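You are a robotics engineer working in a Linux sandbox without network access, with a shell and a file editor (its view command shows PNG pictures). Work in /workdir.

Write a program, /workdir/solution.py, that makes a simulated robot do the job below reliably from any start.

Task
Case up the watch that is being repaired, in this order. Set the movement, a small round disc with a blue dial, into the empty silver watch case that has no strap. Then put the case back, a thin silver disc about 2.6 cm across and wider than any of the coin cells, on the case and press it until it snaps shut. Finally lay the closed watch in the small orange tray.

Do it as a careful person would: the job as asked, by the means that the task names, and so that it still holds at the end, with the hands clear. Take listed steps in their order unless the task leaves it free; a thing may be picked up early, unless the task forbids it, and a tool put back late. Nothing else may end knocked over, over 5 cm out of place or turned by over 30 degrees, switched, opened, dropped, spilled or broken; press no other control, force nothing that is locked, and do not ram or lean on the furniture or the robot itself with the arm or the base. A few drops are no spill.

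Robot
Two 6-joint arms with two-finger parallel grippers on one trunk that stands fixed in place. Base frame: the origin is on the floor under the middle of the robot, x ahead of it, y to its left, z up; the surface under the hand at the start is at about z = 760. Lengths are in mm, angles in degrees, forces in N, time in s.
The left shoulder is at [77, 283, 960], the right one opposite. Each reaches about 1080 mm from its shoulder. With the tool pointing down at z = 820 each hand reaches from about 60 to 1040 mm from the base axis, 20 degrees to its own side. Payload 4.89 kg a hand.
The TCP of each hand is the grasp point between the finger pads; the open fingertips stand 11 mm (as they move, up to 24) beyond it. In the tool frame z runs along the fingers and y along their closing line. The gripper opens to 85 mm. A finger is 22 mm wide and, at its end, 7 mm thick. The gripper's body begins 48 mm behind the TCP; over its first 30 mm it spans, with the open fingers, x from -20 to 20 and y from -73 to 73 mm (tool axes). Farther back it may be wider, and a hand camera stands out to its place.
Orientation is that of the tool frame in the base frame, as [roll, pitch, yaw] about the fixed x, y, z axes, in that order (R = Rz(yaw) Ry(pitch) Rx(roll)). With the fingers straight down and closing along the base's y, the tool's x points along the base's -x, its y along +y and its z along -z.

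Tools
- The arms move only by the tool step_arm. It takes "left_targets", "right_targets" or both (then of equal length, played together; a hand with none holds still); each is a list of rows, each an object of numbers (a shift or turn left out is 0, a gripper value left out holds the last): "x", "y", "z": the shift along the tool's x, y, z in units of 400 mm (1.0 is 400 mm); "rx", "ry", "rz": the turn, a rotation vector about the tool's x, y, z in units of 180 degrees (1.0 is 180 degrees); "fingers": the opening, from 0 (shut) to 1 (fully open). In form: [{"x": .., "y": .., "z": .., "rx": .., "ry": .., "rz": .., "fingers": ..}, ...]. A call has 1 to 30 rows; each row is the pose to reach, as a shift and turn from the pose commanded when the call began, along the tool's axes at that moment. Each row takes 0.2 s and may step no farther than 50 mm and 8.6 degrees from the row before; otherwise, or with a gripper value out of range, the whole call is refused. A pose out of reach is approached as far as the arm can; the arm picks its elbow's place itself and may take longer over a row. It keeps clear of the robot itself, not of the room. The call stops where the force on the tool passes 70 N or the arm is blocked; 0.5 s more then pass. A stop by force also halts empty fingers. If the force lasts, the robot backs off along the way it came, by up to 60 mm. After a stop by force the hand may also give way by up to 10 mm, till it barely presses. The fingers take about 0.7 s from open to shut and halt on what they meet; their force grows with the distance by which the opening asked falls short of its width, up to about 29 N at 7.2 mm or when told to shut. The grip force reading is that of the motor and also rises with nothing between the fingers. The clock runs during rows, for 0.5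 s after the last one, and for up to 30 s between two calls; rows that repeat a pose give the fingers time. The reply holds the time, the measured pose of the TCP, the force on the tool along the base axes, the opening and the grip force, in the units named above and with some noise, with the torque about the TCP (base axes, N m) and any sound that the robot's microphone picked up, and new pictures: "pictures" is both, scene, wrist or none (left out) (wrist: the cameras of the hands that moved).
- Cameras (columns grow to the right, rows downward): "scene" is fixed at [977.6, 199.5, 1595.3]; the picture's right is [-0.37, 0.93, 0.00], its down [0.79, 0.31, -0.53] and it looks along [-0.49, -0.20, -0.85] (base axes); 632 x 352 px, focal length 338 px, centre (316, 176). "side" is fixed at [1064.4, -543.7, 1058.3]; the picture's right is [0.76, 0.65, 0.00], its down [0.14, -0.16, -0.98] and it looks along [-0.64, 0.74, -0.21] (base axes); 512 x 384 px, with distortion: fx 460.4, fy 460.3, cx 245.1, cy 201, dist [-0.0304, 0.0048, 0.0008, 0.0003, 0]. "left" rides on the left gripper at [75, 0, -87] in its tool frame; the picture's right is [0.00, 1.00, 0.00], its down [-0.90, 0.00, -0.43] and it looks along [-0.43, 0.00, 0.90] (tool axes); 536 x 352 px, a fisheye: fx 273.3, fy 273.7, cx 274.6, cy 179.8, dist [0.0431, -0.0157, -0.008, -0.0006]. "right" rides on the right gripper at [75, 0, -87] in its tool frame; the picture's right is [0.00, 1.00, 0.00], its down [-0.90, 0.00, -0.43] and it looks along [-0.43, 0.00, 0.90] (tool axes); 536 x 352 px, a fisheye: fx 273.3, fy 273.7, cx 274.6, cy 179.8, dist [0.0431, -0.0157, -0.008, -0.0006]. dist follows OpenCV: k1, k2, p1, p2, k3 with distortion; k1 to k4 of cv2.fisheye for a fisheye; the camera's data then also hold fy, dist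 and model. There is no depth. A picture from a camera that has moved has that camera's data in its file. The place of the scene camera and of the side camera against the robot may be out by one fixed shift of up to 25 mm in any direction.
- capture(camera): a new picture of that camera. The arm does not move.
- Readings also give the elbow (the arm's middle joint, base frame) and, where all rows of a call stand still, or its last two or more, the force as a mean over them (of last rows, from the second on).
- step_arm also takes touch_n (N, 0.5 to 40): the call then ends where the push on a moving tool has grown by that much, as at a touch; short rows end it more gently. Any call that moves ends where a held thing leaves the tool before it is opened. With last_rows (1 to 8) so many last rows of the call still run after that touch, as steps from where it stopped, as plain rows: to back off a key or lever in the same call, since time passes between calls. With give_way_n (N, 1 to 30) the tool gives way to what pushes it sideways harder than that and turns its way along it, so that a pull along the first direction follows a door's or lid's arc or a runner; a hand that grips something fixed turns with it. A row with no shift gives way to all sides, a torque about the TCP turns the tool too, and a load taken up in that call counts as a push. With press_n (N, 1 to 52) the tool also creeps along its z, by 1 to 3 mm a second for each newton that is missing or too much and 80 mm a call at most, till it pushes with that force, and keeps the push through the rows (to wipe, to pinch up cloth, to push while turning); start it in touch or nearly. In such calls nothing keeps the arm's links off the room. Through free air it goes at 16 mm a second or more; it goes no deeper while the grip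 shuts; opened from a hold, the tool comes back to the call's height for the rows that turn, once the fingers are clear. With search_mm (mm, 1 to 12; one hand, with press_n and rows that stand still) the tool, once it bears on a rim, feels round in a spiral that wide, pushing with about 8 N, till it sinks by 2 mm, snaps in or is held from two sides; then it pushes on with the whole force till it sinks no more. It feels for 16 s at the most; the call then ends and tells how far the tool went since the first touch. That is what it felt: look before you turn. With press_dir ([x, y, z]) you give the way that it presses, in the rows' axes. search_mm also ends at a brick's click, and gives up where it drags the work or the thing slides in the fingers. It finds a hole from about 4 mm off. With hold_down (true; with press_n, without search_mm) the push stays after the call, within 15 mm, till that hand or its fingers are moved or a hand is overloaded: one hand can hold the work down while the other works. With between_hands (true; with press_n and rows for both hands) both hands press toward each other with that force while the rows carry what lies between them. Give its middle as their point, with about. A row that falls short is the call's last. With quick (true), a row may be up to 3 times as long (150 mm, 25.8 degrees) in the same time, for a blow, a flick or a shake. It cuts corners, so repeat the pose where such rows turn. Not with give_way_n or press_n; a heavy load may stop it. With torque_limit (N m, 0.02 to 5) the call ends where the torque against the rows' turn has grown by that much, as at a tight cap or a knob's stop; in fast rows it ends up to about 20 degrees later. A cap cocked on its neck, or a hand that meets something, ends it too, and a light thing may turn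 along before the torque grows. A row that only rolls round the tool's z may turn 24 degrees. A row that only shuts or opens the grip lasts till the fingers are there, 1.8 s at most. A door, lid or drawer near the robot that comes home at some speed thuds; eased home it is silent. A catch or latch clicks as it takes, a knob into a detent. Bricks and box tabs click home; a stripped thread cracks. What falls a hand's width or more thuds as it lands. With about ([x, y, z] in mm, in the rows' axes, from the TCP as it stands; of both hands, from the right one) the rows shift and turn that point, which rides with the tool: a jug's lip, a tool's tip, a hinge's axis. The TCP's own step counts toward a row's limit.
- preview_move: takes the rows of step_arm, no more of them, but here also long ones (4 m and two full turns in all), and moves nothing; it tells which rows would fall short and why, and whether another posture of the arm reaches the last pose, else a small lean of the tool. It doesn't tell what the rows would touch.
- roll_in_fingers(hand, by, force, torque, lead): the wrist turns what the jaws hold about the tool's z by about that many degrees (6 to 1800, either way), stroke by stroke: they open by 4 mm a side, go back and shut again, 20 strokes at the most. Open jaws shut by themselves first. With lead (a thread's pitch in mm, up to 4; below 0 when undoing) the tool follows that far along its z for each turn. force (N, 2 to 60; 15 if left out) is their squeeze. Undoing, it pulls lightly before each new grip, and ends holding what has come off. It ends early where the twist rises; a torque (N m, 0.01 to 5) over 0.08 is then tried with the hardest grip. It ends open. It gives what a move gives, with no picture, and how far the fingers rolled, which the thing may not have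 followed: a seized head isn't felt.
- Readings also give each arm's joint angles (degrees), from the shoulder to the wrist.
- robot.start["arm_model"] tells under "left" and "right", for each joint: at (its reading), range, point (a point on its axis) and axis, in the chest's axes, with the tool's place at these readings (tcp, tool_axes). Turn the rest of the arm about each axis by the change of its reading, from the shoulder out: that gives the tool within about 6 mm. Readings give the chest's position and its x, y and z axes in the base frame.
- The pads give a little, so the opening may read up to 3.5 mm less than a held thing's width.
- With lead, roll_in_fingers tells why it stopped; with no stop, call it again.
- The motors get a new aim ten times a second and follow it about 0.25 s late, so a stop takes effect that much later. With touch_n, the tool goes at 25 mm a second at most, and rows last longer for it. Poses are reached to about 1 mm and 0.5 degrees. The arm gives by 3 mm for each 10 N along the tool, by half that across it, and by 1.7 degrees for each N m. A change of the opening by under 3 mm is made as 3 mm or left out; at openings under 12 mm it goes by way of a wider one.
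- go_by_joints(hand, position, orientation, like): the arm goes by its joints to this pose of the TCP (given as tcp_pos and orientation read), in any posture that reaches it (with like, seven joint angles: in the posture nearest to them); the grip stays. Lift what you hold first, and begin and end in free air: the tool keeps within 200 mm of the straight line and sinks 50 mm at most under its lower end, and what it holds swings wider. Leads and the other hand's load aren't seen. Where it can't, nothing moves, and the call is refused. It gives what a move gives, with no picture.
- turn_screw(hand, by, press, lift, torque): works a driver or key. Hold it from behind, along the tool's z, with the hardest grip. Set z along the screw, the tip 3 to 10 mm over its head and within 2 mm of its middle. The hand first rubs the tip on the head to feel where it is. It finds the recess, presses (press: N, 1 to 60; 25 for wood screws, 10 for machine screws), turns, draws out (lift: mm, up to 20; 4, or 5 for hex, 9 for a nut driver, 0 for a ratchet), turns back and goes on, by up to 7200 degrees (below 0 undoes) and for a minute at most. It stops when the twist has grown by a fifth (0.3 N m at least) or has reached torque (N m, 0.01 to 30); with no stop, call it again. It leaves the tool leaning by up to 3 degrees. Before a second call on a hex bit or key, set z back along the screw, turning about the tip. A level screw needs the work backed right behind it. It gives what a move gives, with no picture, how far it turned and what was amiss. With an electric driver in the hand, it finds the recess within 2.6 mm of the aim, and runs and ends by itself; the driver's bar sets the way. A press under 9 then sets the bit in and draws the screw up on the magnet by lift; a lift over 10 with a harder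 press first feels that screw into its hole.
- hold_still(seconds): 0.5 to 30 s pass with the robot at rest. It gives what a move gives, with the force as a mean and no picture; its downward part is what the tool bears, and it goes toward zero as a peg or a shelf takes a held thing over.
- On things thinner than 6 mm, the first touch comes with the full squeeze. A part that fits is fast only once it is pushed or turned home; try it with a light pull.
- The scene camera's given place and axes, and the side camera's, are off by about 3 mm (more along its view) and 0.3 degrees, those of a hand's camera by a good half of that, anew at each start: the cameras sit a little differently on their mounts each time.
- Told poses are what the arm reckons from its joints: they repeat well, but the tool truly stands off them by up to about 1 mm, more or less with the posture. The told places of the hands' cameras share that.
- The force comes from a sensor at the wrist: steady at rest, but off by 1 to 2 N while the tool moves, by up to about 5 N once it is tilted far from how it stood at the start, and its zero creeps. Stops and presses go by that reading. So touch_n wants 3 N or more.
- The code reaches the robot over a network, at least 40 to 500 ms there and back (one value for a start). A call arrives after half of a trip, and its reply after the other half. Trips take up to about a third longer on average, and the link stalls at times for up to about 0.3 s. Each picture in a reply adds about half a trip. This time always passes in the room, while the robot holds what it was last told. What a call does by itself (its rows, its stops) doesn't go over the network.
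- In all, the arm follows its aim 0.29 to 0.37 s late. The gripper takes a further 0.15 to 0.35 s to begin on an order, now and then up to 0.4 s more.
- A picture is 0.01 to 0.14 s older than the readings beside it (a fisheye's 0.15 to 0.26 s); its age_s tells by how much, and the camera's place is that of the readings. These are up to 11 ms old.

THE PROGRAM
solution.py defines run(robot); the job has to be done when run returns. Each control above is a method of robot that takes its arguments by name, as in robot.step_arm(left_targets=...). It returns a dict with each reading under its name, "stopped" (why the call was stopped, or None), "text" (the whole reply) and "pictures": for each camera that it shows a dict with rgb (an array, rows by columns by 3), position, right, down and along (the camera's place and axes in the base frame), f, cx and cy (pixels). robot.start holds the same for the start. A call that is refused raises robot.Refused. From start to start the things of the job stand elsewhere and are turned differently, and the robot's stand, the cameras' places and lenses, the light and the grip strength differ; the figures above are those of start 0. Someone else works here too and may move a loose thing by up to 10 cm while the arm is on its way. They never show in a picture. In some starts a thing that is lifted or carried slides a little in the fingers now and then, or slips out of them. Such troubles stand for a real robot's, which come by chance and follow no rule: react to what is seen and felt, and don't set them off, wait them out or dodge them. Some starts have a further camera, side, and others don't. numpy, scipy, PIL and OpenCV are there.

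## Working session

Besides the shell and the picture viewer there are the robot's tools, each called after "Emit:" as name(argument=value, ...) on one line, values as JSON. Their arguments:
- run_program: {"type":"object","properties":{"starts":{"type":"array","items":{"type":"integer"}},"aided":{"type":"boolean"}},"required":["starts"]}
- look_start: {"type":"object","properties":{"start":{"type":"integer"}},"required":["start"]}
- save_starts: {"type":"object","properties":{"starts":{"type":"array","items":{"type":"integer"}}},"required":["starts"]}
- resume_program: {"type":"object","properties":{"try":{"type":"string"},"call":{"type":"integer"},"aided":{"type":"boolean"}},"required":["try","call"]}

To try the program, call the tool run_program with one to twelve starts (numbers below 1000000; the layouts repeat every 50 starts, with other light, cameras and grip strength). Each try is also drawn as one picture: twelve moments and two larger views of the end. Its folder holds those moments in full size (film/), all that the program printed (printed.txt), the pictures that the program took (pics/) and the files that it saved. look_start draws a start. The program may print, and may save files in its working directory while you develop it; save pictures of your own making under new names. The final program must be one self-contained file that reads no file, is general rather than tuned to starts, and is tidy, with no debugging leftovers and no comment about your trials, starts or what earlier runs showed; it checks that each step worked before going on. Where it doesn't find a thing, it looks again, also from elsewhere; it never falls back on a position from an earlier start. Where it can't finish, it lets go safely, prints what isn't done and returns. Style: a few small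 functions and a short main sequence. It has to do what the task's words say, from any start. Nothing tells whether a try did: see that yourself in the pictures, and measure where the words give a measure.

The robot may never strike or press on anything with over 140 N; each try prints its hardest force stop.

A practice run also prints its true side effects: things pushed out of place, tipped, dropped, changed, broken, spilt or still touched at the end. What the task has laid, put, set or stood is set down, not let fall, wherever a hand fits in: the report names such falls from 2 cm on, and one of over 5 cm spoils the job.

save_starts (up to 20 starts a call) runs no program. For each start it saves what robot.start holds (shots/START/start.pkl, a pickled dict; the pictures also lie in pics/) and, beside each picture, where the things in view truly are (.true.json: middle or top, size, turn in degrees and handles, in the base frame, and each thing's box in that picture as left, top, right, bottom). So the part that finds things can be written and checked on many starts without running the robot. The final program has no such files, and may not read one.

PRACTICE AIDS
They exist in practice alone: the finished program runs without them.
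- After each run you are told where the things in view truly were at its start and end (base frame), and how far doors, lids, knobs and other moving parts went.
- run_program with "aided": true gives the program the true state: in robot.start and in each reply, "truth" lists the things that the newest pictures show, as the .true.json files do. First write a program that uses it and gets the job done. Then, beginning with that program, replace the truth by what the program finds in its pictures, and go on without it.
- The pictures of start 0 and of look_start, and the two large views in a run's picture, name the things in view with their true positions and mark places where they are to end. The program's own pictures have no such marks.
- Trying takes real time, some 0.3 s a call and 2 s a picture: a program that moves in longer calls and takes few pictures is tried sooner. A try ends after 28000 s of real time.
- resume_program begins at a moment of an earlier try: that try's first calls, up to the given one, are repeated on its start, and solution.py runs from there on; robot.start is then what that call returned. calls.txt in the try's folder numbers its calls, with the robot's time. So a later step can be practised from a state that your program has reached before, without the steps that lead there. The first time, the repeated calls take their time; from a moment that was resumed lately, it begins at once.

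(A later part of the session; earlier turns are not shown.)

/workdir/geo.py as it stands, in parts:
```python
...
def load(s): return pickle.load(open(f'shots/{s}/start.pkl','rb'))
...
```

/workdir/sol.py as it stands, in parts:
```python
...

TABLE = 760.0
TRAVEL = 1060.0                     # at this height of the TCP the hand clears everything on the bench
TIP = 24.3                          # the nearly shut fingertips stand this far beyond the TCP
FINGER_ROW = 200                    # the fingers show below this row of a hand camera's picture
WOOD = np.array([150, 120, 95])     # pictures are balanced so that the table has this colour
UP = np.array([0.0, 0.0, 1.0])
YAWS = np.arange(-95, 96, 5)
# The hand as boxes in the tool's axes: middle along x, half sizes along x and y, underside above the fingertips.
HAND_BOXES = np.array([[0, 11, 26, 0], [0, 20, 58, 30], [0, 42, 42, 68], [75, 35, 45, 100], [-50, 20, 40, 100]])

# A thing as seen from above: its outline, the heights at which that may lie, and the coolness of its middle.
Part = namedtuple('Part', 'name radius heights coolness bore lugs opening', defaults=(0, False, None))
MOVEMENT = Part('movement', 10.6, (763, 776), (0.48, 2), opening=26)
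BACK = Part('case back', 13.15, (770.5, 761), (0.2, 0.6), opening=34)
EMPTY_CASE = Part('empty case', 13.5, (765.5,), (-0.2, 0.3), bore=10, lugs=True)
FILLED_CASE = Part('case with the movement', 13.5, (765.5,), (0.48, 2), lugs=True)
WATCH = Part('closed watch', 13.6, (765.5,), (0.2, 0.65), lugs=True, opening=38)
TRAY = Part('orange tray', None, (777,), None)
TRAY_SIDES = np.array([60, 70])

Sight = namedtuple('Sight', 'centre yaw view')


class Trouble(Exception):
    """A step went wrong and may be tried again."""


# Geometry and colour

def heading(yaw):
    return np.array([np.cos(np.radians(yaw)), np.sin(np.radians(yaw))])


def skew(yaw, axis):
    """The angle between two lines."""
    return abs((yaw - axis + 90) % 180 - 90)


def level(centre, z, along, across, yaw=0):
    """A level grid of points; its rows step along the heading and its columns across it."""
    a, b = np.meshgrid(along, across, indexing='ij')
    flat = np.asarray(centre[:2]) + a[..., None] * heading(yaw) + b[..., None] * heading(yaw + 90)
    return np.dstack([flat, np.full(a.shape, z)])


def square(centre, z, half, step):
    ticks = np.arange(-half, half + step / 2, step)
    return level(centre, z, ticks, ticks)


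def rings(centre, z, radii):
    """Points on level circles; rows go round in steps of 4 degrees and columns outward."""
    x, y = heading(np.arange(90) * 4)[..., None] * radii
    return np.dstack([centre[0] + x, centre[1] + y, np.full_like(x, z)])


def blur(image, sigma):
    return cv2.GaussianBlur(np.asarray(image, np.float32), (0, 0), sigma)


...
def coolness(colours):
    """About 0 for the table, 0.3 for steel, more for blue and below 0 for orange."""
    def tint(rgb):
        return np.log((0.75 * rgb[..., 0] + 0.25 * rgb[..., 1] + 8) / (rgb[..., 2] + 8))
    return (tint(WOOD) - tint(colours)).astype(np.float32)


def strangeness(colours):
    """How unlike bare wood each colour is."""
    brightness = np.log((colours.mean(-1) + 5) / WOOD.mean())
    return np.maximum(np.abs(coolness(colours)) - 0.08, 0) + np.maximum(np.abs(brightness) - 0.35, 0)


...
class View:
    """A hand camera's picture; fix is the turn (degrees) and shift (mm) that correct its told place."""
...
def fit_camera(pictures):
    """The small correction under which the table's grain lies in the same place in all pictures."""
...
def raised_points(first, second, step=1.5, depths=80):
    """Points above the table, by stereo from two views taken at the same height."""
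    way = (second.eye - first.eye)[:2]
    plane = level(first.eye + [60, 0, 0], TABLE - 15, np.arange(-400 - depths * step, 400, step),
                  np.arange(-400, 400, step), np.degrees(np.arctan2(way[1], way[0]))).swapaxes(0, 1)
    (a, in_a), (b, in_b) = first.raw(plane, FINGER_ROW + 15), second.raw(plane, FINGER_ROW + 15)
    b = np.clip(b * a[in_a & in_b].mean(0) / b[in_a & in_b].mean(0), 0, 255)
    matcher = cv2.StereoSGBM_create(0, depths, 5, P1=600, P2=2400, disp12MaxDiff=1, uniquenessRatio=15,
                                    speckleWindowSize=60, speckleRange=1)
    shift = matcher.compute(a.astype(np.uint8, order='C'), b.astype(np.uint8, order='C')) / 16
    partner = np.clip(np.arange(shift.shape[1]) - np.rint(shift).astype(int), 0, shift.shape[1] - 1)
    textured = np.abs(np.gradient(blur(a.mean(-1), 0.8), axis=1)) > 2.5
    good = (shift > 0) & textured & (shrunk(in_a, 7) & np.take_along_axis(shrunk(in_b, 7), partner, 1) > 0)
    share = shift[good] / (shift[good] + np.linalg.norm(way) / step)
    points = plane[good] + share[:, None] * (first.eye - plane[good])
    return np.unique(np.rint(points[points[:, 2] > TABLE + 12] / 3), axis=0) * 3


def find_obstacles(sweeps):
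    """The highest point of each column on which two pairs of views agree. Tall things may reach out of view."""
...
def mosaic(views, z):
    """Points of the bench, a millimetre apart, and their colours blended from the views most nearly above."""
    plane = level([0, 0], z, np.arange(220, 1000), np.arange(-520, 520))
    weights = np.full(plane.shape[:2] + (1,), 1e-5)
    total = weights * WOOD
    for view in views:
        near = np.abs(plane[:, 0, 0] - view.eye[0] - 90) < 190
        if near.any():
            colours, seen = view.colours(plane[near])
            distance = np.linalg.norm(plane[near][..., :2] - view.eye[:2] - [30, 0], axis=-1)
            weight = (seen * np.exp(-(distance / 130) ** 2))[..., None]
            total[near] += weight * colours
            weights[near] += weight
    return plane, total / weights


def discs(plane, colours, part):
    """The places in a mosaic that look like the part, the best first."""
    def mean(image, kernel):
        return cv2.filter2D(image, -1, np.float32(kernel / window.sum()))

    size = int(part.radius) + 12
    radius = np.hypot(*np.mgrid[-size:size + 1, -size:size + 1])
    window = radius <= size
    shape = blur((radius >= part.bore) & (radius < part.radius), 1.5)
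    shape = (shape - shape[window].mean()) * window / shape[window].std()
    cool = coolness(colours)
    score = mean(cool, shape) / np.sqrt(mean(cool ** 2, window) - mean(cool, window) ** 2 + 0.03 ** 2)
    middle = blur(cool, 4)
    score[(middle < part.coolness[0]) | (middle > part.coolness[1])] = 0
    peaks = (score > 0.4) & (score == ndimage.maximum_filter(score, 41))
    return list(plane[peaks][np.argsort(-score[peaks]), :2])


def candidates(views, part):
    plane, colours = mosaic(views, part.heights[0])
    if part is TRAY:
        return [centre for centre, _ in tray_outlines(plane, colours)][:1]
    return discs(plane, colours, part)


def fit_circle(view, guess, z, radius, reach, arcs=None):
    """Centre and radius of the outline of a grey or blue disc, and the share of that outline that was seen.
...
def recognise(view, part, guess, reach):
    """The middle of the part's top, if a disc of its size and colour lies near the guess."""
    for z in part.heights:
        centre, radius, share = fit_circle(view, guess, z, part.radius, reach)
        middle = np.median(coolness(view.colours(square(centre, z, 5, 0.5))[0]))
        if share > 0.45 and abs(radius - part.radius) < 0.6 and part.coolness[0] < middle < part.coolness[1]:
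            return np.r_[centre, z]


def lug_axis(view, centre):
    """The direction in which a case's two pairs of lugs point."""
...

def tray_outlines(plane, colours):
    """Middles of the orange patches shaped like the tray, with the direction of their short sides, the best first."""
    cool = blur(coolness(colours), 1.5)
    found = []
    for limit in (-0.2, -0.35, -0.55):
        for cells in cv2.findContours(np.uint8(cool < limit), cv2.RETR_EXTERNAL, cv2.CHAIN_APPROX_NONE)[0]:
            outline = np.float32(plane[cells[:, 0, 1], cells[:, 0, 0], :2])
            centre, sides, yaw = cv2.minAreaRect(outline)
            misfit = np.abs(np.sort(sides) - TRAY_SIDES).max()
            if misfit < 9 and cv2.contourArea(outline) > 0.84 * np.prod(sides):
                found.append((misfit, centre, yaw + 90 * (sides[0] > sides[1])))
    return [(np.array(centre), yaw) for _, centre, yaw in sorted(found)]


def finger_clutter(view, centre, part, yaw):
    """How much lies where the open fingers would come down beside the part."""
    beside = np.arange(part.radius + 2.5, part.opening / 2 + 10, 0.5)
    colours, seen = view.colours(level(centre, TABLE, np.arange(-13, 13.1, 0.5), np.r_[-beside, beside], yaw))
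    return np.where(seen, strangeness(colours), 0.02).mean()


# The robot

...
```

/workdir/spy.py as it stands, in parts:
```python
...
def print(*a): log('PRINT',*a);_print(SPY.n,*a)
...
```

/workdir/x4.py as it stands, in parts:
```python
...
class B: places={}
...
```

View /workdir/v/a.png

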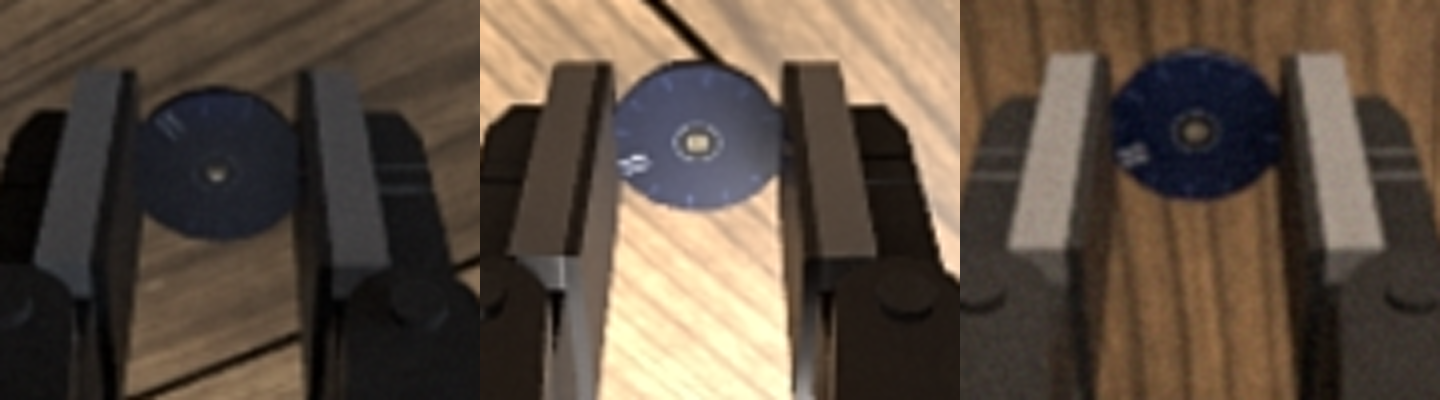

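```bash
cd /workdir; cp sol.py sol_v1.py; python3 - <<'E'
s=open('sol.py').read()
head=s[:s.index('# The robot')]
a=head.index('TABLE = 760.0');b=head.index('class Trouble')
head=head[:a]+'''TABLE = 760.0
TRAVEL = 1060.0                     # at this height of the TCP the hand clears everything on the bench
REACH = 912.0                       # the upright hand takes things up to this far from its arm's base
TIP = 24.3                          # the nearly shut fingertips stand this far beyond the TCP
FINGER_ROW = 200                    # the fingers show below this row of a hand camera's picture
WOOD = np.array([150, 120, 95])     # pictures are balanced so that the table has this colour
UP = np.array([0.0, 0.0, 1.0])
YAWS = np.arange(-95, 96, 5)
TRAY_SIDES = np.array([60, 70])
# Fingers, knuckles, body, camera and plug as rounded boxes in the tool's axes:
# middle along x, half sizes along x and y, rounding, height of the underside above the fingertips.
HAND_BOXES = np.array([[0, 11, 26, 0, 0], [0, 20, 58, 0, 30], [0, 0, 0, 44, 68],
                       [75, 35, 45, 0, 100], [-50, 20, 40, 0, 100]])

# A thing as seen from above: its radius, the heights at which that may lie, the coolness of its middle, how well it
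# must match from afar, the opening to take it with and its apparent radius between the fingers.
Part = namedtuple('Part', 'name radius heights coolness likeness opening held bore lugs',
                  defaults=(None, None, None, None, 0, False))
MOVEMENT = Part('movement', 10.6, (763, 770), (0.48, 2), 0.88, 26, 10.82)
BACK = Part('case back', 13.15, (770.5, 761), (0.2, 0.6), 0.75, 34, 13.18)
EMPTY_CASE = Part('watch case', 13.5, (765.5,), (-0.2, 0.3), 0.5, bore=10, lugs=True)
FILLED_CASE = Part('watch case', 13.5, (765.5,), (0.48, 2), 0.75, lugs=True)
WATCH = Part('watch case', 13.6, (765.5, 770), (0.2, 0.65), 0.75, 36, lugs=True)
TRAY = Part('orange tray', None, (777,))

# Where a thing is; after a close look also the way its lugs or short sides point, the hand's yaw and the picture.
Sight = namedtuple('Sight', 'centre axis yaw view', defaults=(None, None, None))


'''+head[b:]
head=head.replace('''def discs(plane, colours, part):
    """The places''','''def low_things(views):
    """Points over whatever is not bare wood, at a height that stereo would miss."""
    plane, colours = mosaic(views, TABLE + 3)
    return plane[::6, ::6][blur(strangeness(colours), 2)[::6, ::6] > 0.08] + 7 * UP


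def discs(plane, colours, part, likeness):
    """The places''')
head=head.replace("peaks = (score > 0.4)","peaks = (score > likeness)")
head=head.replace('''def candidates(views, part):''','''def candidates(views, part, likeness):''').replace("return discs(plane, colours, part)","return discs(plane, colours, part, likeness)")
head=head.replace('''        if share > 0.45 and abs(radius - part.radius) < 0.6 and part.coolness[0] < middle < part.coolness[1]:
''','''        coloured = part.lugs or part.coolness[0] < middle < part.coolness[1]
        if share > 0.45 and abs(radius - part.radius) < 0.6 and coloured:
''')
head=head.replace('''def skew(yaw, axis):''','''def bearing(way):
    return np.degrees(np.arctan2(way[1], way[0]))


def gap(a, b):
    """The level distance between places."""
    return np.linalg.norm(np.asarray(a)[..., :2] - np.asarray(b)[..., :2], axis=-1)


def skew(yaw, axis):''')
head=head.replace("np.degrees(np.arctan2(way[1], way[0]))).swapaxes","bearing(way)).swapaxes")
head=head.replace("distance = np.linalg.norm(plane[near][..., :2] - view.eye[:2] - [30, 0], axis=-1)\n            weight = (seen * np.exp(-(distance / 130) ** 2))[..., None]","weight = (seen * np.exp(-(gap(plane[near], view.eye + [30, 0, 0]) / 130) ** 2))[..., None]")
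open('part1.py','w').write(head)
E
cat > part2.py <<'E'
def held_offset(view, hand):
    """Where the held disc sits beside the TCP. If it has slid up or down in the fingers, its size tells how far."""
    z = hand.place[2] - hand.hang
    centre, radius, _ = fit_circle(view, hand.place, z, hand.load.radius, 7, arcs=hand.yaw)
    if abs(radius / hand.load.held - 1) > 0.021:
        centre = view.eye[:2] + (centre - view.eye[:2]) * hand.load.held / radius
    return centre - hand.place[:2]


def tray_holds_watch(tray):
    colours, _ = tray.view.colours(level(tray.centre, TABLE + 9, np.arange(-24, 25), np.arange(-29, 30), tray.axis))
    return np.sum(coolness(colours) > 0) > 350


# The robot

class Hand:
    """One arm with its camera. The tool points down; at yaw 0 it closes along y."""

    def __init__(self, robot, side, bench):
        self.robot, self.side, self.bench, self.reply = robot, side, bench, robot.start
        self.sign = 1 if side == 'left' else -1
        self.base = np.array([60.0, 420.0 * self.sign])
        self.fix = np.zeros(6)
        self.load = None
        self.hang = 0

    def read(self, name):
        return self.reply[f'{self.side}_{name}']

    @property
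    def place(self):
        return np.array(self.read('tcp_pos'), float)

    @property
    def yaw(self):
        return self.read('orientation')[2] % 360 - 180

    @property
    def to_tool(self):
        return Rotation.from_euler('xyz', self.read('orientation'), degrees=True).inv()

    def within_reach(self, place):
        """The nearest point at that height that the upright hand can get to."""
        limit = np.hypot(np.sqrt(812 ** 2 - (place[2] - 718) ** 2) + 100, 127)
        return np.r_[self.base + (place[:2] - self.base) * min(1, limit / gap(place, self.base)), place[2]]

    def ceiling(self, places):
        """The greatest heights that the upright hand can get to over the places."""
        stretch = np.sqrt(np.maximum(gap(places, self.base) ** 2 - 127 ** 2, 0)) - 100
        return 718 + np.sqrt(np.maximum(813 ** 2 - stretch ** 2, 0))

    def call(self, rows, **options):
        self.reply = self.robot.step_arm(**{f'{self.side}_targets': rows}, **options)
        self.bench.snapped |= 'heard: snap' in self.reply['text']
        stopped = self.reply['stopped']
        if self.load and ('left the tool' in str(stopped) or self.read('width') < self.load.radius):
            lost, self.load = self.load, None
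            self.bench.sights[lost.name] = Sight(self.place)
            raise Trouble(f'the {lost.name} slipped out of the fingers')
        if stopped and not options:
            raise Trouble(f'the {self.side} hand was stopped: {stopped}')
        return stopped

    def step(self, path, **options):
        """One call; each row of the path is a shift in the base frame and a turn, from where the hand is."""
        path = np.array(path, float)
        rows = np.c_[self.to_tool.apply(path[:, :3]) / 400, -path[:, 3] / 180]
        return self.call([dict(zip(('x', 'y', 'z', 'rz'), row)) for row in rows], **options)

    def lean(self, angle):
        """Leans the fingers outward by the angle; 0 sets them upright."""
        turn = self.to_tool * Rotation.from_euler('xyz', [180, angle, 180 + self.yaw], degrees=True)
        self.call([dict(zip(('rx', 'ry', 'rz'), row)) for row in np.linspace(0, turn.as_rotvec() / np.pi, 6)[1:]])

    def grip(self, opening):
        self.call([dict(fingers=opening / 85)])
        return self.read('width')

    def follow(self, poses, pace, rest=0, **options):
        """Goes through poses (x, y, z, yaw) by so many mm a row; returns why it was stopped, if it was."""
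        poses = np.vstack([np.r_[self.place, self.yaw], poses])
        legs = np.diff(poses, axis=0)
        rows = np.r_[0, np.cumsum(np.maximum(np.linalg.norm(legs[:, :3], axis=1) / pace, np.abs(legs[:, 3]) / 7.5))]
        count = max(np.ceil(rows[-1]), 1)
        path = np.column_stack([np.interp(np.arange(1, count + rest + 1) * rows[-1] / count, rows, values)
                                for values in poses.T])
        for first in range(0, len(path), 30):
            stopped = self.step(path[first:first + 30] - np.r_[self.place, self.yaw], **options)
            if stopped:
                return stopped

    def go(self, place, pace, rest=0, **options):
        return self.follow([np.r_[place, self.yaw]], pace, rest, **options)

    def rise(self, z, pace=45):
        z = min(z, self.ceiling(self.place))
        for _ in range(3):
            if self.place[2] < z - 2:
                self.go([*self.place[:2], z], pace)

    def fly(self, place, yaw):
        """Goes over the things on the bench toward the place. A load is kept as low as they allow."""
        lowest = self.bench.safe_height([*place[:2], yaw])
        goal = self.within_reach([*place[:2], lowest if self.load else max(place[2], lowest)])
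        poses = self.bench.route(self, np.r_[goal[:2], yaw])
        safe = np.array([self.bench.safe_height(pose) for pose in poses])
        if self.load:
            heights = ndimage.grey_dilation(safe, structure=[-24, -12, 0, 0, 0, -12, -24], mode='nearest')
        else:
            heights = np.full_like(safe, max(*safe, goal[2], self.place[2], TABLE + 190 * (len(poses) > 12)))
        heights = np.minimum(heights, self.ceiling(poses))
        if np.all(heights > safe - 1):
            pace = 20 if self.load else 45
            self.rise(heights[0], pace)
            self.follow(np.insert(poses, 2, heights, axis=1), pace)
            goal[2] = max(goal[2], safe[-1])
            if self.place[2] > goal[2] + 3 and self.go(goal, 45, touch_n=6):
                raise Trouble(f'something is in the way of the {self.side} hand')

    def hover(self, spot, yaw):
        self.fly([*spot[:2], TABLE + 45], yaw)
        if gap(self.place, spot) > 4:
            raise Trouble(f'the {self.side} hand cannot get there')

    def touch(self, spot, start, lowest):
        """Feels straight down between two heights of the fingertips; returns their height at the touch."""
        if not self.go([*spot[:2], start + TIP], 5, touch_n=4):
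            self.go([*spot[:2], start + TIP], 5, rest=1)
            if not self.go([*spot[:2], lowest + TIP], 0.5, touch_n=3):
                raise Trouble('the fingers found nothing under them')
        return self.place[2] + 0.3 * max(self.read('force')[2], 0) - TIP

    def settle(self, place):
        """Comes down on the place again and again until the joints' stickiness leaves little error."""
        self.go(place + 3 * UP, 10)
        self.go(place, 1, rest=2)
        for attempt in range(15):
            error = place - self.place
            if np.linalg.norm(error * [1, 1, 0.6]) < 0.25 + 0.02 * attempt:
                break
            self.step([[*(0.6 * error + lift * UP), 0] for lift in (3, 3, 2, 1, 0, 0, 0)])

    def release(self):
        self.load = None
        self.grip(self.read('width') + 4.5)
        self.go(self.place + 12 * UP, 3)

    def picture(self):
        self.step(np.zeros((3, 4)))
        return View(self.robot.capture(camera=self.side)['pictures'][self.side], self.fix)

    def look(self, place, yaw, past=0):
        """A picture from the place, or from so far past it that the camera is more nearly above it."""
        self.fly([*(place[:2] + past * heading(yaw)), place[2]], yaw)
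        return self.picture()

    def sweep(self, xs, y, z):
        """Pictures along a zigzag."""
        return [self.look([x, y + 35 * self.sign * (i % 2), z], 0) for i, x in enumerate(xs)]

    def calibrate(self):
        """Corrects the camera's told place from pictures of bare table."""
        spot = np.r_[self.bench.clear_spot() + [45, 0], TABLE]
        poses = (([0, 0, 70], 0), ([0, 0, 70], -60), ([0, 0, 70], 60), ([-50, 0, 70], 0), ([0, 50, 70], 0),
                 ([-30, 30, 45], 0), ([-20, 0, 140], 0))
        self.fix = fit_camera([self.look(spot + shift, yaw).picture for shift, yaw in poses])


class Bench:
    """What is known of the table: where the parts were last seen, and what stands in the hands' way."""

    def __init__(self, robot):
        self.hands = [Hand(robot, side, self) for side in ('right', 'left')]
        self.hand = self.hands[1]
        self.obstacles = np.zeros((0, 3))
        self.sights = {}
        self.views = []
        self.surveys = 0
        self.snapped = False

    def switch_to(self, hand):
        if hand is not self.hand:
            self.hand.fly([330, 680 * self.hand.sign, TRAVEL + 40], 0)
            self.hand = hand

    def survey(self):
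        """Both hands picture their halves of the bench, each time along other lines."""
        for hand in self.hands:
            hand.rise(TRAVEL)
        sweeps = []
        for hand in sorted(self.hands, key=lambda hand: hand is self.hand):
            self.switch_to(hand)
            sweeps.append(hand.sweep(range(860, 250, -50), hand.sign * (160, 90, 260)[self.surveys % 3], TRAVEL))
        self.surveys += 1
        self.views = sum(sweeps, [])
        self.obstacles = np.vstack([self.obstacles, find_obstacles(sweeps), low_things(self.views)])

    def where(self, part):
        """Where the part was last seen, else where the survey shows it."""
        while part.name not in self.sights:
            found = candidates(self.views, part, part.likeness)
            if found:
                self.sights[part.name] = Sight(found[0])
            elif self.surveys < 3:
                self.survey()
            else:
                raise Trouble(f'the {part.name} is nowhere to be seen')
        return self.sights[part.name].centre[:2]

    def guesses(self, part):
        """Where the part should be, then what looks like it nearby, then anywhere on the bench."""
        last = self.where(part)
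        yield last
        views = self.hand.sweep(np.unique(np.maximum(last[0] + np.arange(-90, 200, 65), 260)), last[1], TABLE + 150)
        yield from [place for place in candidates(views, part, 0.4) if gap(place, last) < 140][:2]
        if not self.hand.load and self.surveys < 6:
            self.survey()
            yield from candidates(self.views, part, part.likeness)[:3]

    def hand_for(self, *places):
        """The hand that can well reach these places, calibrated and with the other one out of its way."""
        stretch = {hand: gap(places, hand.base).max() for hand in self.hands}
        if not self.hand.load and stretch[self.hand] > REACH - 40:
            self.switch_to(min(stretch, key=stretch.get))
        if not self.hand.fix.any():
            self.hand.calibrate()
        return self.hand

    def clear_spot(self):
        """The middle of the barest stretch of table close to the working hand's side of the robot."""
        plane, colours = mosaic(self.views, TABLE)
        handy = (np.abs(plane[..., :2] - [400, 100 * self.hand.sign]) < [80, 220]).all(-1)
        return plane[handy][blur(strangeness(colours), 50)[handy].argmin(), :2]

    def mark_tray(self, tray):
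        """Puts the tray's true outline in the place of its rough stereo points."""
        keep = (gap(self.obstacles, tray.centre) > 50) | (self.obstacles[:, 2] > TABLE + 35)
        top = level(tray.centre, TABLE + 18, *np.linspace(-TRAY_SIDES / 2, TRAY_SIDES / 2, 12).T, tray.axis)
        self.obstacles = np.vstack([self.obstacles[keep], top.reshape(-1, 3)])

    def meeting_heights(self, pose, margin, lean=0):
        """For each box of a hand at x, y and yaw, the fingertips' height at which it would meet something."""
        near = self.obstacles[np.abs(self.obstacles[:, :2] - pose[:2]).max(1) < 200]
        away = near[:, :2] - pose[:2]
        middle, half_x, half_y, rounding, underside = HAND_BOXES.T[..., None]
        cos, sin = heading(lean)
        x = np.abs(away @ heading(pose[2]) + cos * middle + sin * underside) - half_x
        y = np.abs(away @ heading(pose[2] + 90)) - half_y
        under = np.hypot(np.maximum(x, 0), np.maximum(y, 0)) < rounding + margin
        underside = cos * underside - sin * (middle + half_x + rounding - HAND_BOXES[0, 1])
        return np.max(under * (near[:, 2] - underside), axis=1, initial=TABLE)

    def safe_height(self, pose):
        """The lowest height of the TCP at which a hand may fly at x, y and yaw."""
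        return max(self.meeting_heights(pose, 11).max(), TABLE + 4) + 8 + TIP

    def route(self, hand, goal):
        """Poses (x, y, yaw) that lead to the goal; a loaded hand keeps to the lanes where it can stay low."""
        start = np.r_[hand.place[:2], hand.yaw]
        line = np.linspace(start, goal, int(max(gap(start, goal), abs(goal[2] - start[2])) / 15) + 2)
        if not hand.load or gap(start, goal) < 60:
            return line
        lanes = np.arange(-264, 265, 12)
        poses = line[:, None] + lanes[:, None] * np.r_[heading(bearing(goal - start) + 90), 0]
        heights = np.apply_along_axis(self.safe_height, 2, poses)
        barred = (heights > hand.ceiling(poses)) | (poses[..., 0] < 250)
        costs = 1 + ((heights - heights.min()) / 15) ** 2 + 1000 * barred
        swerve = np.abs(lanes[:, None] - lanes)
        lengths = np.where(swerve <= 24, np.hypot(15, swerve), np.inf)
        totals = [np.where(lanes == 0, 0, np.inf)]
        for cost in costs[1:-1]:
            totals.append((totals[-1] + lengths * cost[:, None]).min(1))
        chosen = [len(lanes) // 2]
        for total, cost in zip(totals[::-1], costs[::-1]):
            chosen.append((total + lengths[chosen[-1]] * cost[chosen[-1]]).argmin())
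        return poses[np.arange(len(line)), chosen[::-1]]

    def best_yaw(self, place, drawback=lambda yaw: 0):
        """The yaw that leaves the hand most room at the place and when looking at it."""
        def cost(yaw):
            tight, wide = (np.sum(self.meeting_heights([*place[:2], yaw], margin) - TABLE) for margin in (5, 20))
            past = place[:2] + 40 * heading(yaw)
            looking = max(self.safe_height([*past, yaw]) - TABLE - 60, 0) + max(gap(past, self.hand.base) - REACH, 0)
            return tight + 0.3 * (wide + looking) + drawback(yaw) + 0.02 * abs(yaw - self.hand.yaw)
        return min(YAWS, key=cost)


# Finding and moving the parts

def inspect_disc(hand, part, guess):
    """Two close looks; the second one from the yaw at which the hand is to work there."""
    def drawback(yaw):
        return part.lugs * (skew(yaw, axis) / 4) ** 2 + (400 * clutter(view, centre, part, yaw) if part.opening else 0)

    known = hand.bench.sights[part.name].yaw
    view = hand.look([*guess, TABLE + 70], hand.bench.best_yaw(guess) if known is None else known, past=30)
    centre = recognise(view, part, guess, 8)
    if centre is None:
        return None
    axis = lug_axis(view, centre)
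    yaw = hand.bench.best_yaw(centre, drawback)
    view = hand.look([*centre[:2], TABLE + 48], yaw, past=40)
    centre = recognise(view, part, centre, 4)
    return None if centre is None else Sight(centre, axis, yaw, view)


def inspect_tray(hand, part, guess):
    view = hand.look([*guess, TABLE + 85], hand.bench.best_yaw(guess), past=45)
    for centre, axis in tray_outlines(guess, view):
        hand.bench.mark_tray(Sight(centre, axis))
        return Sight(centre, axis, hand.bench.best_yaw(centre, lambda yaw: (skew(yaw, axis) / 4) ** 2), view)


def draw_near(hand, part, guess):
    """Hooks a disc that lies too far for the upright hand with leaning fingers and slides it within reach."""
    yaw, lean = bearing(guess - hand.base), (gap(guess, hand.base) - REACH + 22) / 4
    near, hook = hand.base + (REACH - 12) * heading(yaw), (part.radius + 15 - 0.45 * lean) * heading(yaw)
    room = all(hand.bench.meeting_heights([*spot, yaw], 5, lean)[1:].max() <= TABLE
               for spot in np.linspace(near, guess, 8) + hook)
    if hand.load or lean > 28 or not room:
        return None
    hand.grip(13)
    hand.hover(near, yaw)
    hand.rise(TABLE + 65)
    hand.lean(lean)
    hand.go([*(guess + hook), TABLE + 65], 10)
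    centre = recognise(hand.picture(), part, guess, 8)
    if centre is not None:
        hand.touch(centre[:2] + hook, TABLE + 10, TABLE - 5)
        hand.follow([[*spot + hook, hand.place[2] + 1, hand.yaw] for spot in (centre[:2], near)], 4)
        hand.bench.sights[part.name] = Sight(near)
    hand.follow([[*spot, TABLE + 65, hand.yaw] for spot in (hand.place[:2], near)], 10)
    hand.lean(0)
    return None if centre is None else near


def find(bench, part):
    """Looks closely at each likely place in turn."""
    for guess in bench.guesses(part):
        hand = bench.hand_for(guess)
        if gap(guess, hand.base) > REACH - 4 and part is not TRAY:
            guess = draw_near(hand, part, guess)
        sight = None if guess is None else (inspect_tray if part is TRAY else inspect_disc)(hand, part, guess)
        if sight:
            bench.sights[part.name] = sight
            return sight
    raise Trouble(f'the {part.name} was not found')


def pick(hand, part, sight):
    """Takes a disc by its edge, with the fingertips just below it or on what it lies on."""
    centre = sight.centre
    hand.grip(part.opening)
    hand.hover(centre, sight.yaw)
    ground = hand.touch(centre, min(centre[2] + 2, TABLE + 6), TABLE - 5)
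    lift = min(ground, TABLE) + centre[2] - TABLE - 3.5 - ground
    if lift > 1 and not part.lugs:
        hand.go([*centre[:2], ground + TIP + lift], 3, rest=2)
    if ground > centre[2] or abs(hand.grip(0) - 2 * part.radius + 0.3) > 2:
        hand.grip(part.opening)
        raise Trouble(f'the fingers missed the {part.name}')
    hand.load, hand.hang = part, hand.place[2] - centre[2]
    hand.go(hand.place + 10 * UP, 3)


def set_down(hand, spot, yaw):
    """Lowers the load till it bears on what is below, and lets go."""
    name = hand.load.name
    hand.hover(spot, yaw)
    hand.touch(spot, TABLE + 10, TABLE - 5)
    hand.go(hand.place + 0.3 * UP, 1)
    hand.bench.sights[name] = Sight(spot)
    hand.release()


def put_on_case(hand, case):
    """Centres the held disc on the case, with the fingertips just over the rim, and lets go."""
    aim = case.centre[:2] - held_offset(case.view, hand)
    hand.hover(aim, case.yaw)
    rim = hand.touch(aim, TABLE + 12, TABLE + 3)
    hand.settle(np.r_[aim, rim + TIP + 0.6])
    hand.bench.sights[hand.load.name] = Sight(case.centre)
    hand.release()


def gather(hand, case, part):
    """Centres a disc that lies askew on the case by closing the fingers round it across, along and across the lugs."""
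    across, along = ((0, 2, 26), (90, 5, 28)) if part is BACK else ((0, 7, 21.5), (90, 7, 21.5))
    for turn, tips, opening in (across, along, across):
        hand.grip(46)
        hand.hover(case.centre, (case.axis + turn + 90) % 180 - 90)
        if not hand.go([*case.centre[:2], TABLE + tips + TIP - 0.3], 2, rest=2, touch_n=4):
            for width in np.linspace(39, opening, 4):
                hand.grip(width)
            hand.grip(46)
        hand.rise(TABLE + 45, 3)


def lies_right(hand, case, part):
    """Whether the disc lies in the middle of the case."""
    view = hand.look([*case.centre[:2], TABLE + 50], case.yaw, past=45)
    outline = recognise(view, WATCH, case.centre, 3)
    if outline is None:
        return False
    cool = blur(coolness(view.colours(rings(outline, TABLE + 7, np.arange(3, 9.5, 0.5)))[0]), 1.5)
    if part is BACK:
        return gap(outline, case.centre) < 1.5 and np.median(cool) > 0.15 and np.ptp(cool) < 0.6
    dial, _, share = fit_circle(view, outline, TABLE + 6, part.radius, 3)
    return np.median(cool) > part.coolness[0] and share > 0.4 and gap(dial, outline) < 1.5


def set_on_case(bench, part, case_part):
    """The case is looked at before the disc is fetched, so that the loaded hand need not search."""
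    bench.hand_for(bench.where(part), bench.where(case_part))
    if bench.sights[case_part.name].view is None:
        find(bench, case_part)
    if not bench.hand.load:
        sight = find(bench, part)
        if gap(sight.centre, bench.where(case_part)) > 12:
            pick(bench.hand, part, sight)
    if bench.hand.load:
        put_on_case(bench.hand, find(bench, case_part))
    case = bench.sights[case_part.name]
    if not lies_right(bench.hand, case, part):
        gather(bench.hand, case, part)
        if not lies_right(bench.hand, case, part):
            raise Trouble(f'the {part.name} does not lie right on the case')


def press_until_snap(hand):
    """Raises the push in steps, to about 63 N at the most, till the snap is heard."""
    for force in (20, 30, 38, 45, 52):
        if not hand.bench.snapped:
            hand.step(np.zeros((6, 4)), press_n=force)
    for _ in range(6):
        if not hand.bench.snapped and hand.read('force')[2] < 60:
            hand.step([[0, 0, -1, 0]] * 4, touch_n=20)


# The job

def set_movement(bench):
    set_on_case(bench, MOVEMENT, EMPTY_CASE)


def set_back(bench):
    set_on_case(bench, BACK, FILLED_CASE)


def press_shut(bench):
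    watch = find(bench, WATCH)
    hand = bench.hand
    hand.grip(0)
    hand.hover(watch.centre, watch.yaw)
    loose = hand.touch(watch.centre, TABLE + 14, TABLE + 5)
    press_until_snap(hand)
    hand.rise(TABLE + 50, 5)
    hand.lean(0)
    if not bench.snapped and hand.touch(watch.centre, TABLE + 14, TABLE + 5) > loose - 0.7:
        gather(hand, watch, BACK)
        raise Trouble('the back did not snap shut')


def lay_in_tray(bench):
    if not bench.hand.load:
        bench.hand_for(bench.where(WATCH), bench.where(TRAY))
        if tray_holds_watch(find(bench, TRAY)):
            return
        watch = find(bench, WATCH)
        pick(bench.hand, WATCH, watch)
    hand, tray = bench.hand, bench.sights[TRAY.name]
    view = hand.look([*tray.centre, TABLE], tray.yaw)
    if not any(gap(centre, tray.centre) < 5 for centre, _ in tray_outlines(tray.centre, view, tray.view)):
        set_down(hand, bench.clear_spot(), hand.yaw)
        raise Trouble('the tray is no longer where it was')
    set_down(hand, tray.centre, tray.yaw)
    if not tray_holds_watch(find(bench, TRAY)):
        raise Trouble('the watch does not lie in the tray')


def stand_clear(bench):
    """Sets down what is still held, on bare table, and lifts the hand away."""
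    hand = bench.hand
    if hand.load:
        set_down(hand, bench.clear_spot(), hand.yaw)
    hand.rise(TRAVEL)


def persist(bench, step, attempts=7):
    """Tries a step until its own checks pass; tells whether they did."""
    for attempt in range(attempts):
        try:
            if attempt:
                bench.hand.rise(TABLE + 50, 5)
                bench.hand.lean(0)
            step(bench)
            return True
        except Trouble as trouble:
            print(f'Trouble: {trouble}.')
    return False


def run(robot):
    bench = Bench(robot)
    steps = [(Bench.survey, 'surveying the bench'), (set_movement, 'setting the movement into the case'),
             (set_back, 'putting the back on'), (press_shut, 'pressing it shut'),
             (lay_in_tray, 'laying the watch in the tray')]
    while steps and persist(bench, steps[0][0]):
        steps.pop(0)
    persist(bench, stand_clear)
    print('Not done: ' + ', '.join(name for _, name in steps) + '.' if steps else 'The closed watch lies in the tray.')
E
python3 - <<'E'
s=open('/workdir/part1.py').read()
s=s.replace("def finger_clutter(","def clutter(")
s=s.replace("def tray_outlines(plane, colours):","def tray_shapes(plane, colours):").replace("in tray_outlines(plane, colours)][:1]","in tray_shapes(plane, colours)][:1]")
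s=s.replace('''def clutter(''','''def tray_outlines(guess, *views):
    """The tray shapes round the guess; what the first view does not show is taken from the next."""
    plane = square(guess, TRAY.heights[0], 90, 1)
    colours = WOOD
    for view in views[::-1]:
        shown, seen = view.colours(plane)
        colours = np.where(seen[..., None], shown, colours)
    return tray_shapes(plane, colours)


def clutter(''')
open('/workdir/sol.py','w').write(s+open('/workdir/part2.py').read())
E
rm part1.py part2.py; python3 -m pyflakes sol.py; awk 'length>120' sol.py; wc -l sol.py
```

```text
842 sol.py
python3.13: No module named pyflakes
```

```bash
cd /workdir; cat > t19.py <<'E'
import sys,pickle,glob,cv2,numpy as np,time,json
import sol
from sol import *
np.set_printoptions(precision=2,suppress=True,linewidth=200)
def sets():
    for d in sorted(glob.glob('runs/022_*')):
        o=pickle.load(open(f'{d}/out.pkl','rb'));yield d,[o['svright'],o['svleft']],o['T']
    for d in sorted(glob.glob('runs/02[34]_*')):
        K=pickle.load(open(f'{d}/keep.pkl','rb'));yield d,[[p for n,p,T in K[:13]],[p for n,p,T in K[13:26]]],K[25][2]
class R: start={}
def bench_of(sw):
    b=Bench(R);sw=[[View(p,np.zeros(6)) for p in s] for s in sw];b.views=sum(sw,[]);b.obstacles=np.vstack([find_obstacles(sw),low_things(b.views)]);return b
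def at(T,n): t=T[n];return np.array(t.get('centre',t.get('top')),float)
if __name__=='__main__':
  ims=[]
  for d,sw,T in sets():
    b=bench_of(sw);out=d[5:]
    for part,n in((MOVEMENT,'watch movement'),(BACK,'case back'),(EMPTY_CASE,'watch case')):
        plane,col=mosaic(b.views,part.heights[0])
        top=max(l for l in np.arange(0.3,1,0.02) if any(gap(c,at(T,n))<12 for c in discs(plane,col,part,l)) or l<0.31)
        out+=f' {part.name} {top:.2f} n={len(discs(plane,col,part,part.likeness))}'
    h=b.hands[1];m,c,t=at(T,'watch movement'),at(T,'watch case'),at(T,'orange parts tray')
    im=np.uint8(np.clip(mosaic(b.views,763)[1][...,::-1],0,255)).copy()
    for p in b.obstacles[b.obstacles[:,2]==770]: cv2.circle(im,(int(p[1]+520),int(p[0]-220)),1,(0,255,0),-1)
    for A,B in((m,c),(c,t)):
        h.reply={'left_tcp_pos':[*A[:2],800],'left_orientation':[180,0,180]};h.load=MOVEMENT
        ya,yb=b.best_yaw(A),b.best_yaw(B);h.reply['left_orientation'][2]=180+ya
        t0=time.time();P=b.route(h,np.r_[B[:2],yb]);t0=time.time()-t0
        H=np.array([b.safe_height(p) for p in P])-TIP-TABLE
        out+=f' | yaw {ya} {yb} max {H.max():.0f} mean {H.mean():.0f} len {gap(P[1:],P[:-1]).sum():.0f} {t0:.1f}s'
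        for p,z in zip(P,H): cv2.circle(im,(int(p[1]+520),int(p[0]-220)),int(z/4),(0,0,255) if z>40 else (0,255,255),2)
    print(out,flush=True);ims.append(cv2.resize(im,None,fx=.6,fy=.6,interpolation=cv2.INTER_AREA))
  cv2.imwrite('v/a.png',np.vstack([np.hstack(ims[i:i+3]) for i in (10,13,16)]))
E
python3 t19.py
```

```text
022_start10 movement 0.98 n=1 case back 0.94 n=5 watch case 0.72 n=2 | yaw 0 0 max 61 mean 25 len 619 0.9s | yaw 0 60 max 88 mean 17 len 445 0.6s
022_start15 movement 0.98 n=1 case back 0.96 n=4 watch case 0.86 n=4 | yaw 5 0 max 37 mean 25 len 581 0.7s | yaw 0 0 max 34 mean 17 len 438 0.6s
022_start18 movement 0.96 n=1 case back 0.96 n=3 watch case 0.82 n=2 | yaw 0 0 max 37 mean 24 len 526 0.7s | yaw 0 -10 max 31 mean 15 len 502 0.8s
022_start20 movement 0.96 n=1 case back 0.96 n=3 watch case 0.80 n=2 | yaw -85 0 max 109 mean 17 len 437 0.7s | yaw 0 -50 max 34 mean 17 len 471 0.8s
022_start21 movement 0.98 n=1 case back 0.96 n=4 watch case 0.80 n=2 | yaw 0 0 max 34 mean 22 len 675 0.9s | yaw 0 0 max 31 mean 30 len 93 0.2s
022_start32 movement 0.98 n=1 case back 0.94 n=6 watch case 0.74 n=2 | yaw -15 0 max 82 mean 24 len 698 1.0s | yaw 0 -40 max 37 mean 15 len 573 0.9s
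022_start36 movement 0.98 n=1 case back 0.96 n=4 watch case 0.74 n=3 | yaw 0 0 max 55 mean 23 len 511 0.8s | yaw 0 -25 max 28 mean 18 len 260 0.4s
022_start39 movement 0.96 n=1 case back 0.96 n=4 watch case 0.82 n=2 | yaw 0 0 max 37 mean 26 len 623 1.0s | yaw 0 -10 max 31 mean 23 len 158 0.3s
022_start7 movement 0.96 n=1 case back 0.96 n=4 watch case 0.82 n=2 | yaw 0 0 max 67 mean 27 len 492 0.9s | yaw 0 -20 max 37 mean 31 len 100 0.2s
022_start9 movement 0.96 n=1 case back 0.96 n=5 watch case 0.84 n=2 | yaw 0 0 max 55 mean 21 len 669 1.0s | yaw 0 55 max 31 mean 24 len 124 0.2s
023_start3 movement 0.98 n=1 case back 0.96 n=3 watch case 0.82 n=2 | yaw 0 0 max 55 mean 28 len 460 0.9s | yaw 0 0 max 34 mean 30 len 103 0.2s
024_start10 movement 0.98 n=1 case back 0.94 n=5 watch case 0.72 n=1 | yaw 0 0 max 67 mean 29 len 642 1.0s | yaw 0 60 max 88 mean 18 len 436 0.7s
024_start13 movement 0.96 n=1 case back 0.96 n=4 watch case 0.78 n=1 | yaw 5 0 max 34 mean 20 len 588 1.0s | yaw 0 0 max 31 mean 23 len 145 0.3s
024_start17 movement 0.98 n=1 case back 0.96 n=4 watch case 0.82 n=1 | yaw 25 0 max 34 mean 22 len 500 0.8s | yaw 0 40 max 28 mean 19 len 283 0.4s
024_start20 movement 0.96 n=1 case back 0.94 n=3 watch case 0.80 n=3 | yaw -85 0 max 109 mean 17 len 428 0.8s | yaw 0 -50 max 34 mean 16 len 471 0.8s
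024_start26 movement 0.98 n=1 case back 0.96 n=4 watch case 0.76 n=1 | yaw 0 50 max 34 mean 22 len 638 0.9s | yaw 50 55 max 34 mean 16 len 636 0.9s
024_start35 movement 0.96 n=1 case back 0.92 n=5 watch case 0.76 n=1 | yaw 0 0 max 67 mean 26 len 608 1.0s | yaw 0 60 max 34 mean 18 len 329 0.5s
024_start4 movement 0.96 n=1 case back 0.94 n=5 watch case 0.80 n=2 | yaw 0 0 max 88 mean 38 len 411 0.8s | yaw 0 0 max 31 mean 17 len 387 0.7s
024_start54 movement 0.96 n=1 case back 0.94 n=5 watch case 0.80 n=1 | yaw 0 0 max 82 mean 35 len 408 0.8s | yaw 0 0 max 34 mean 18 len 382 0.6s
```

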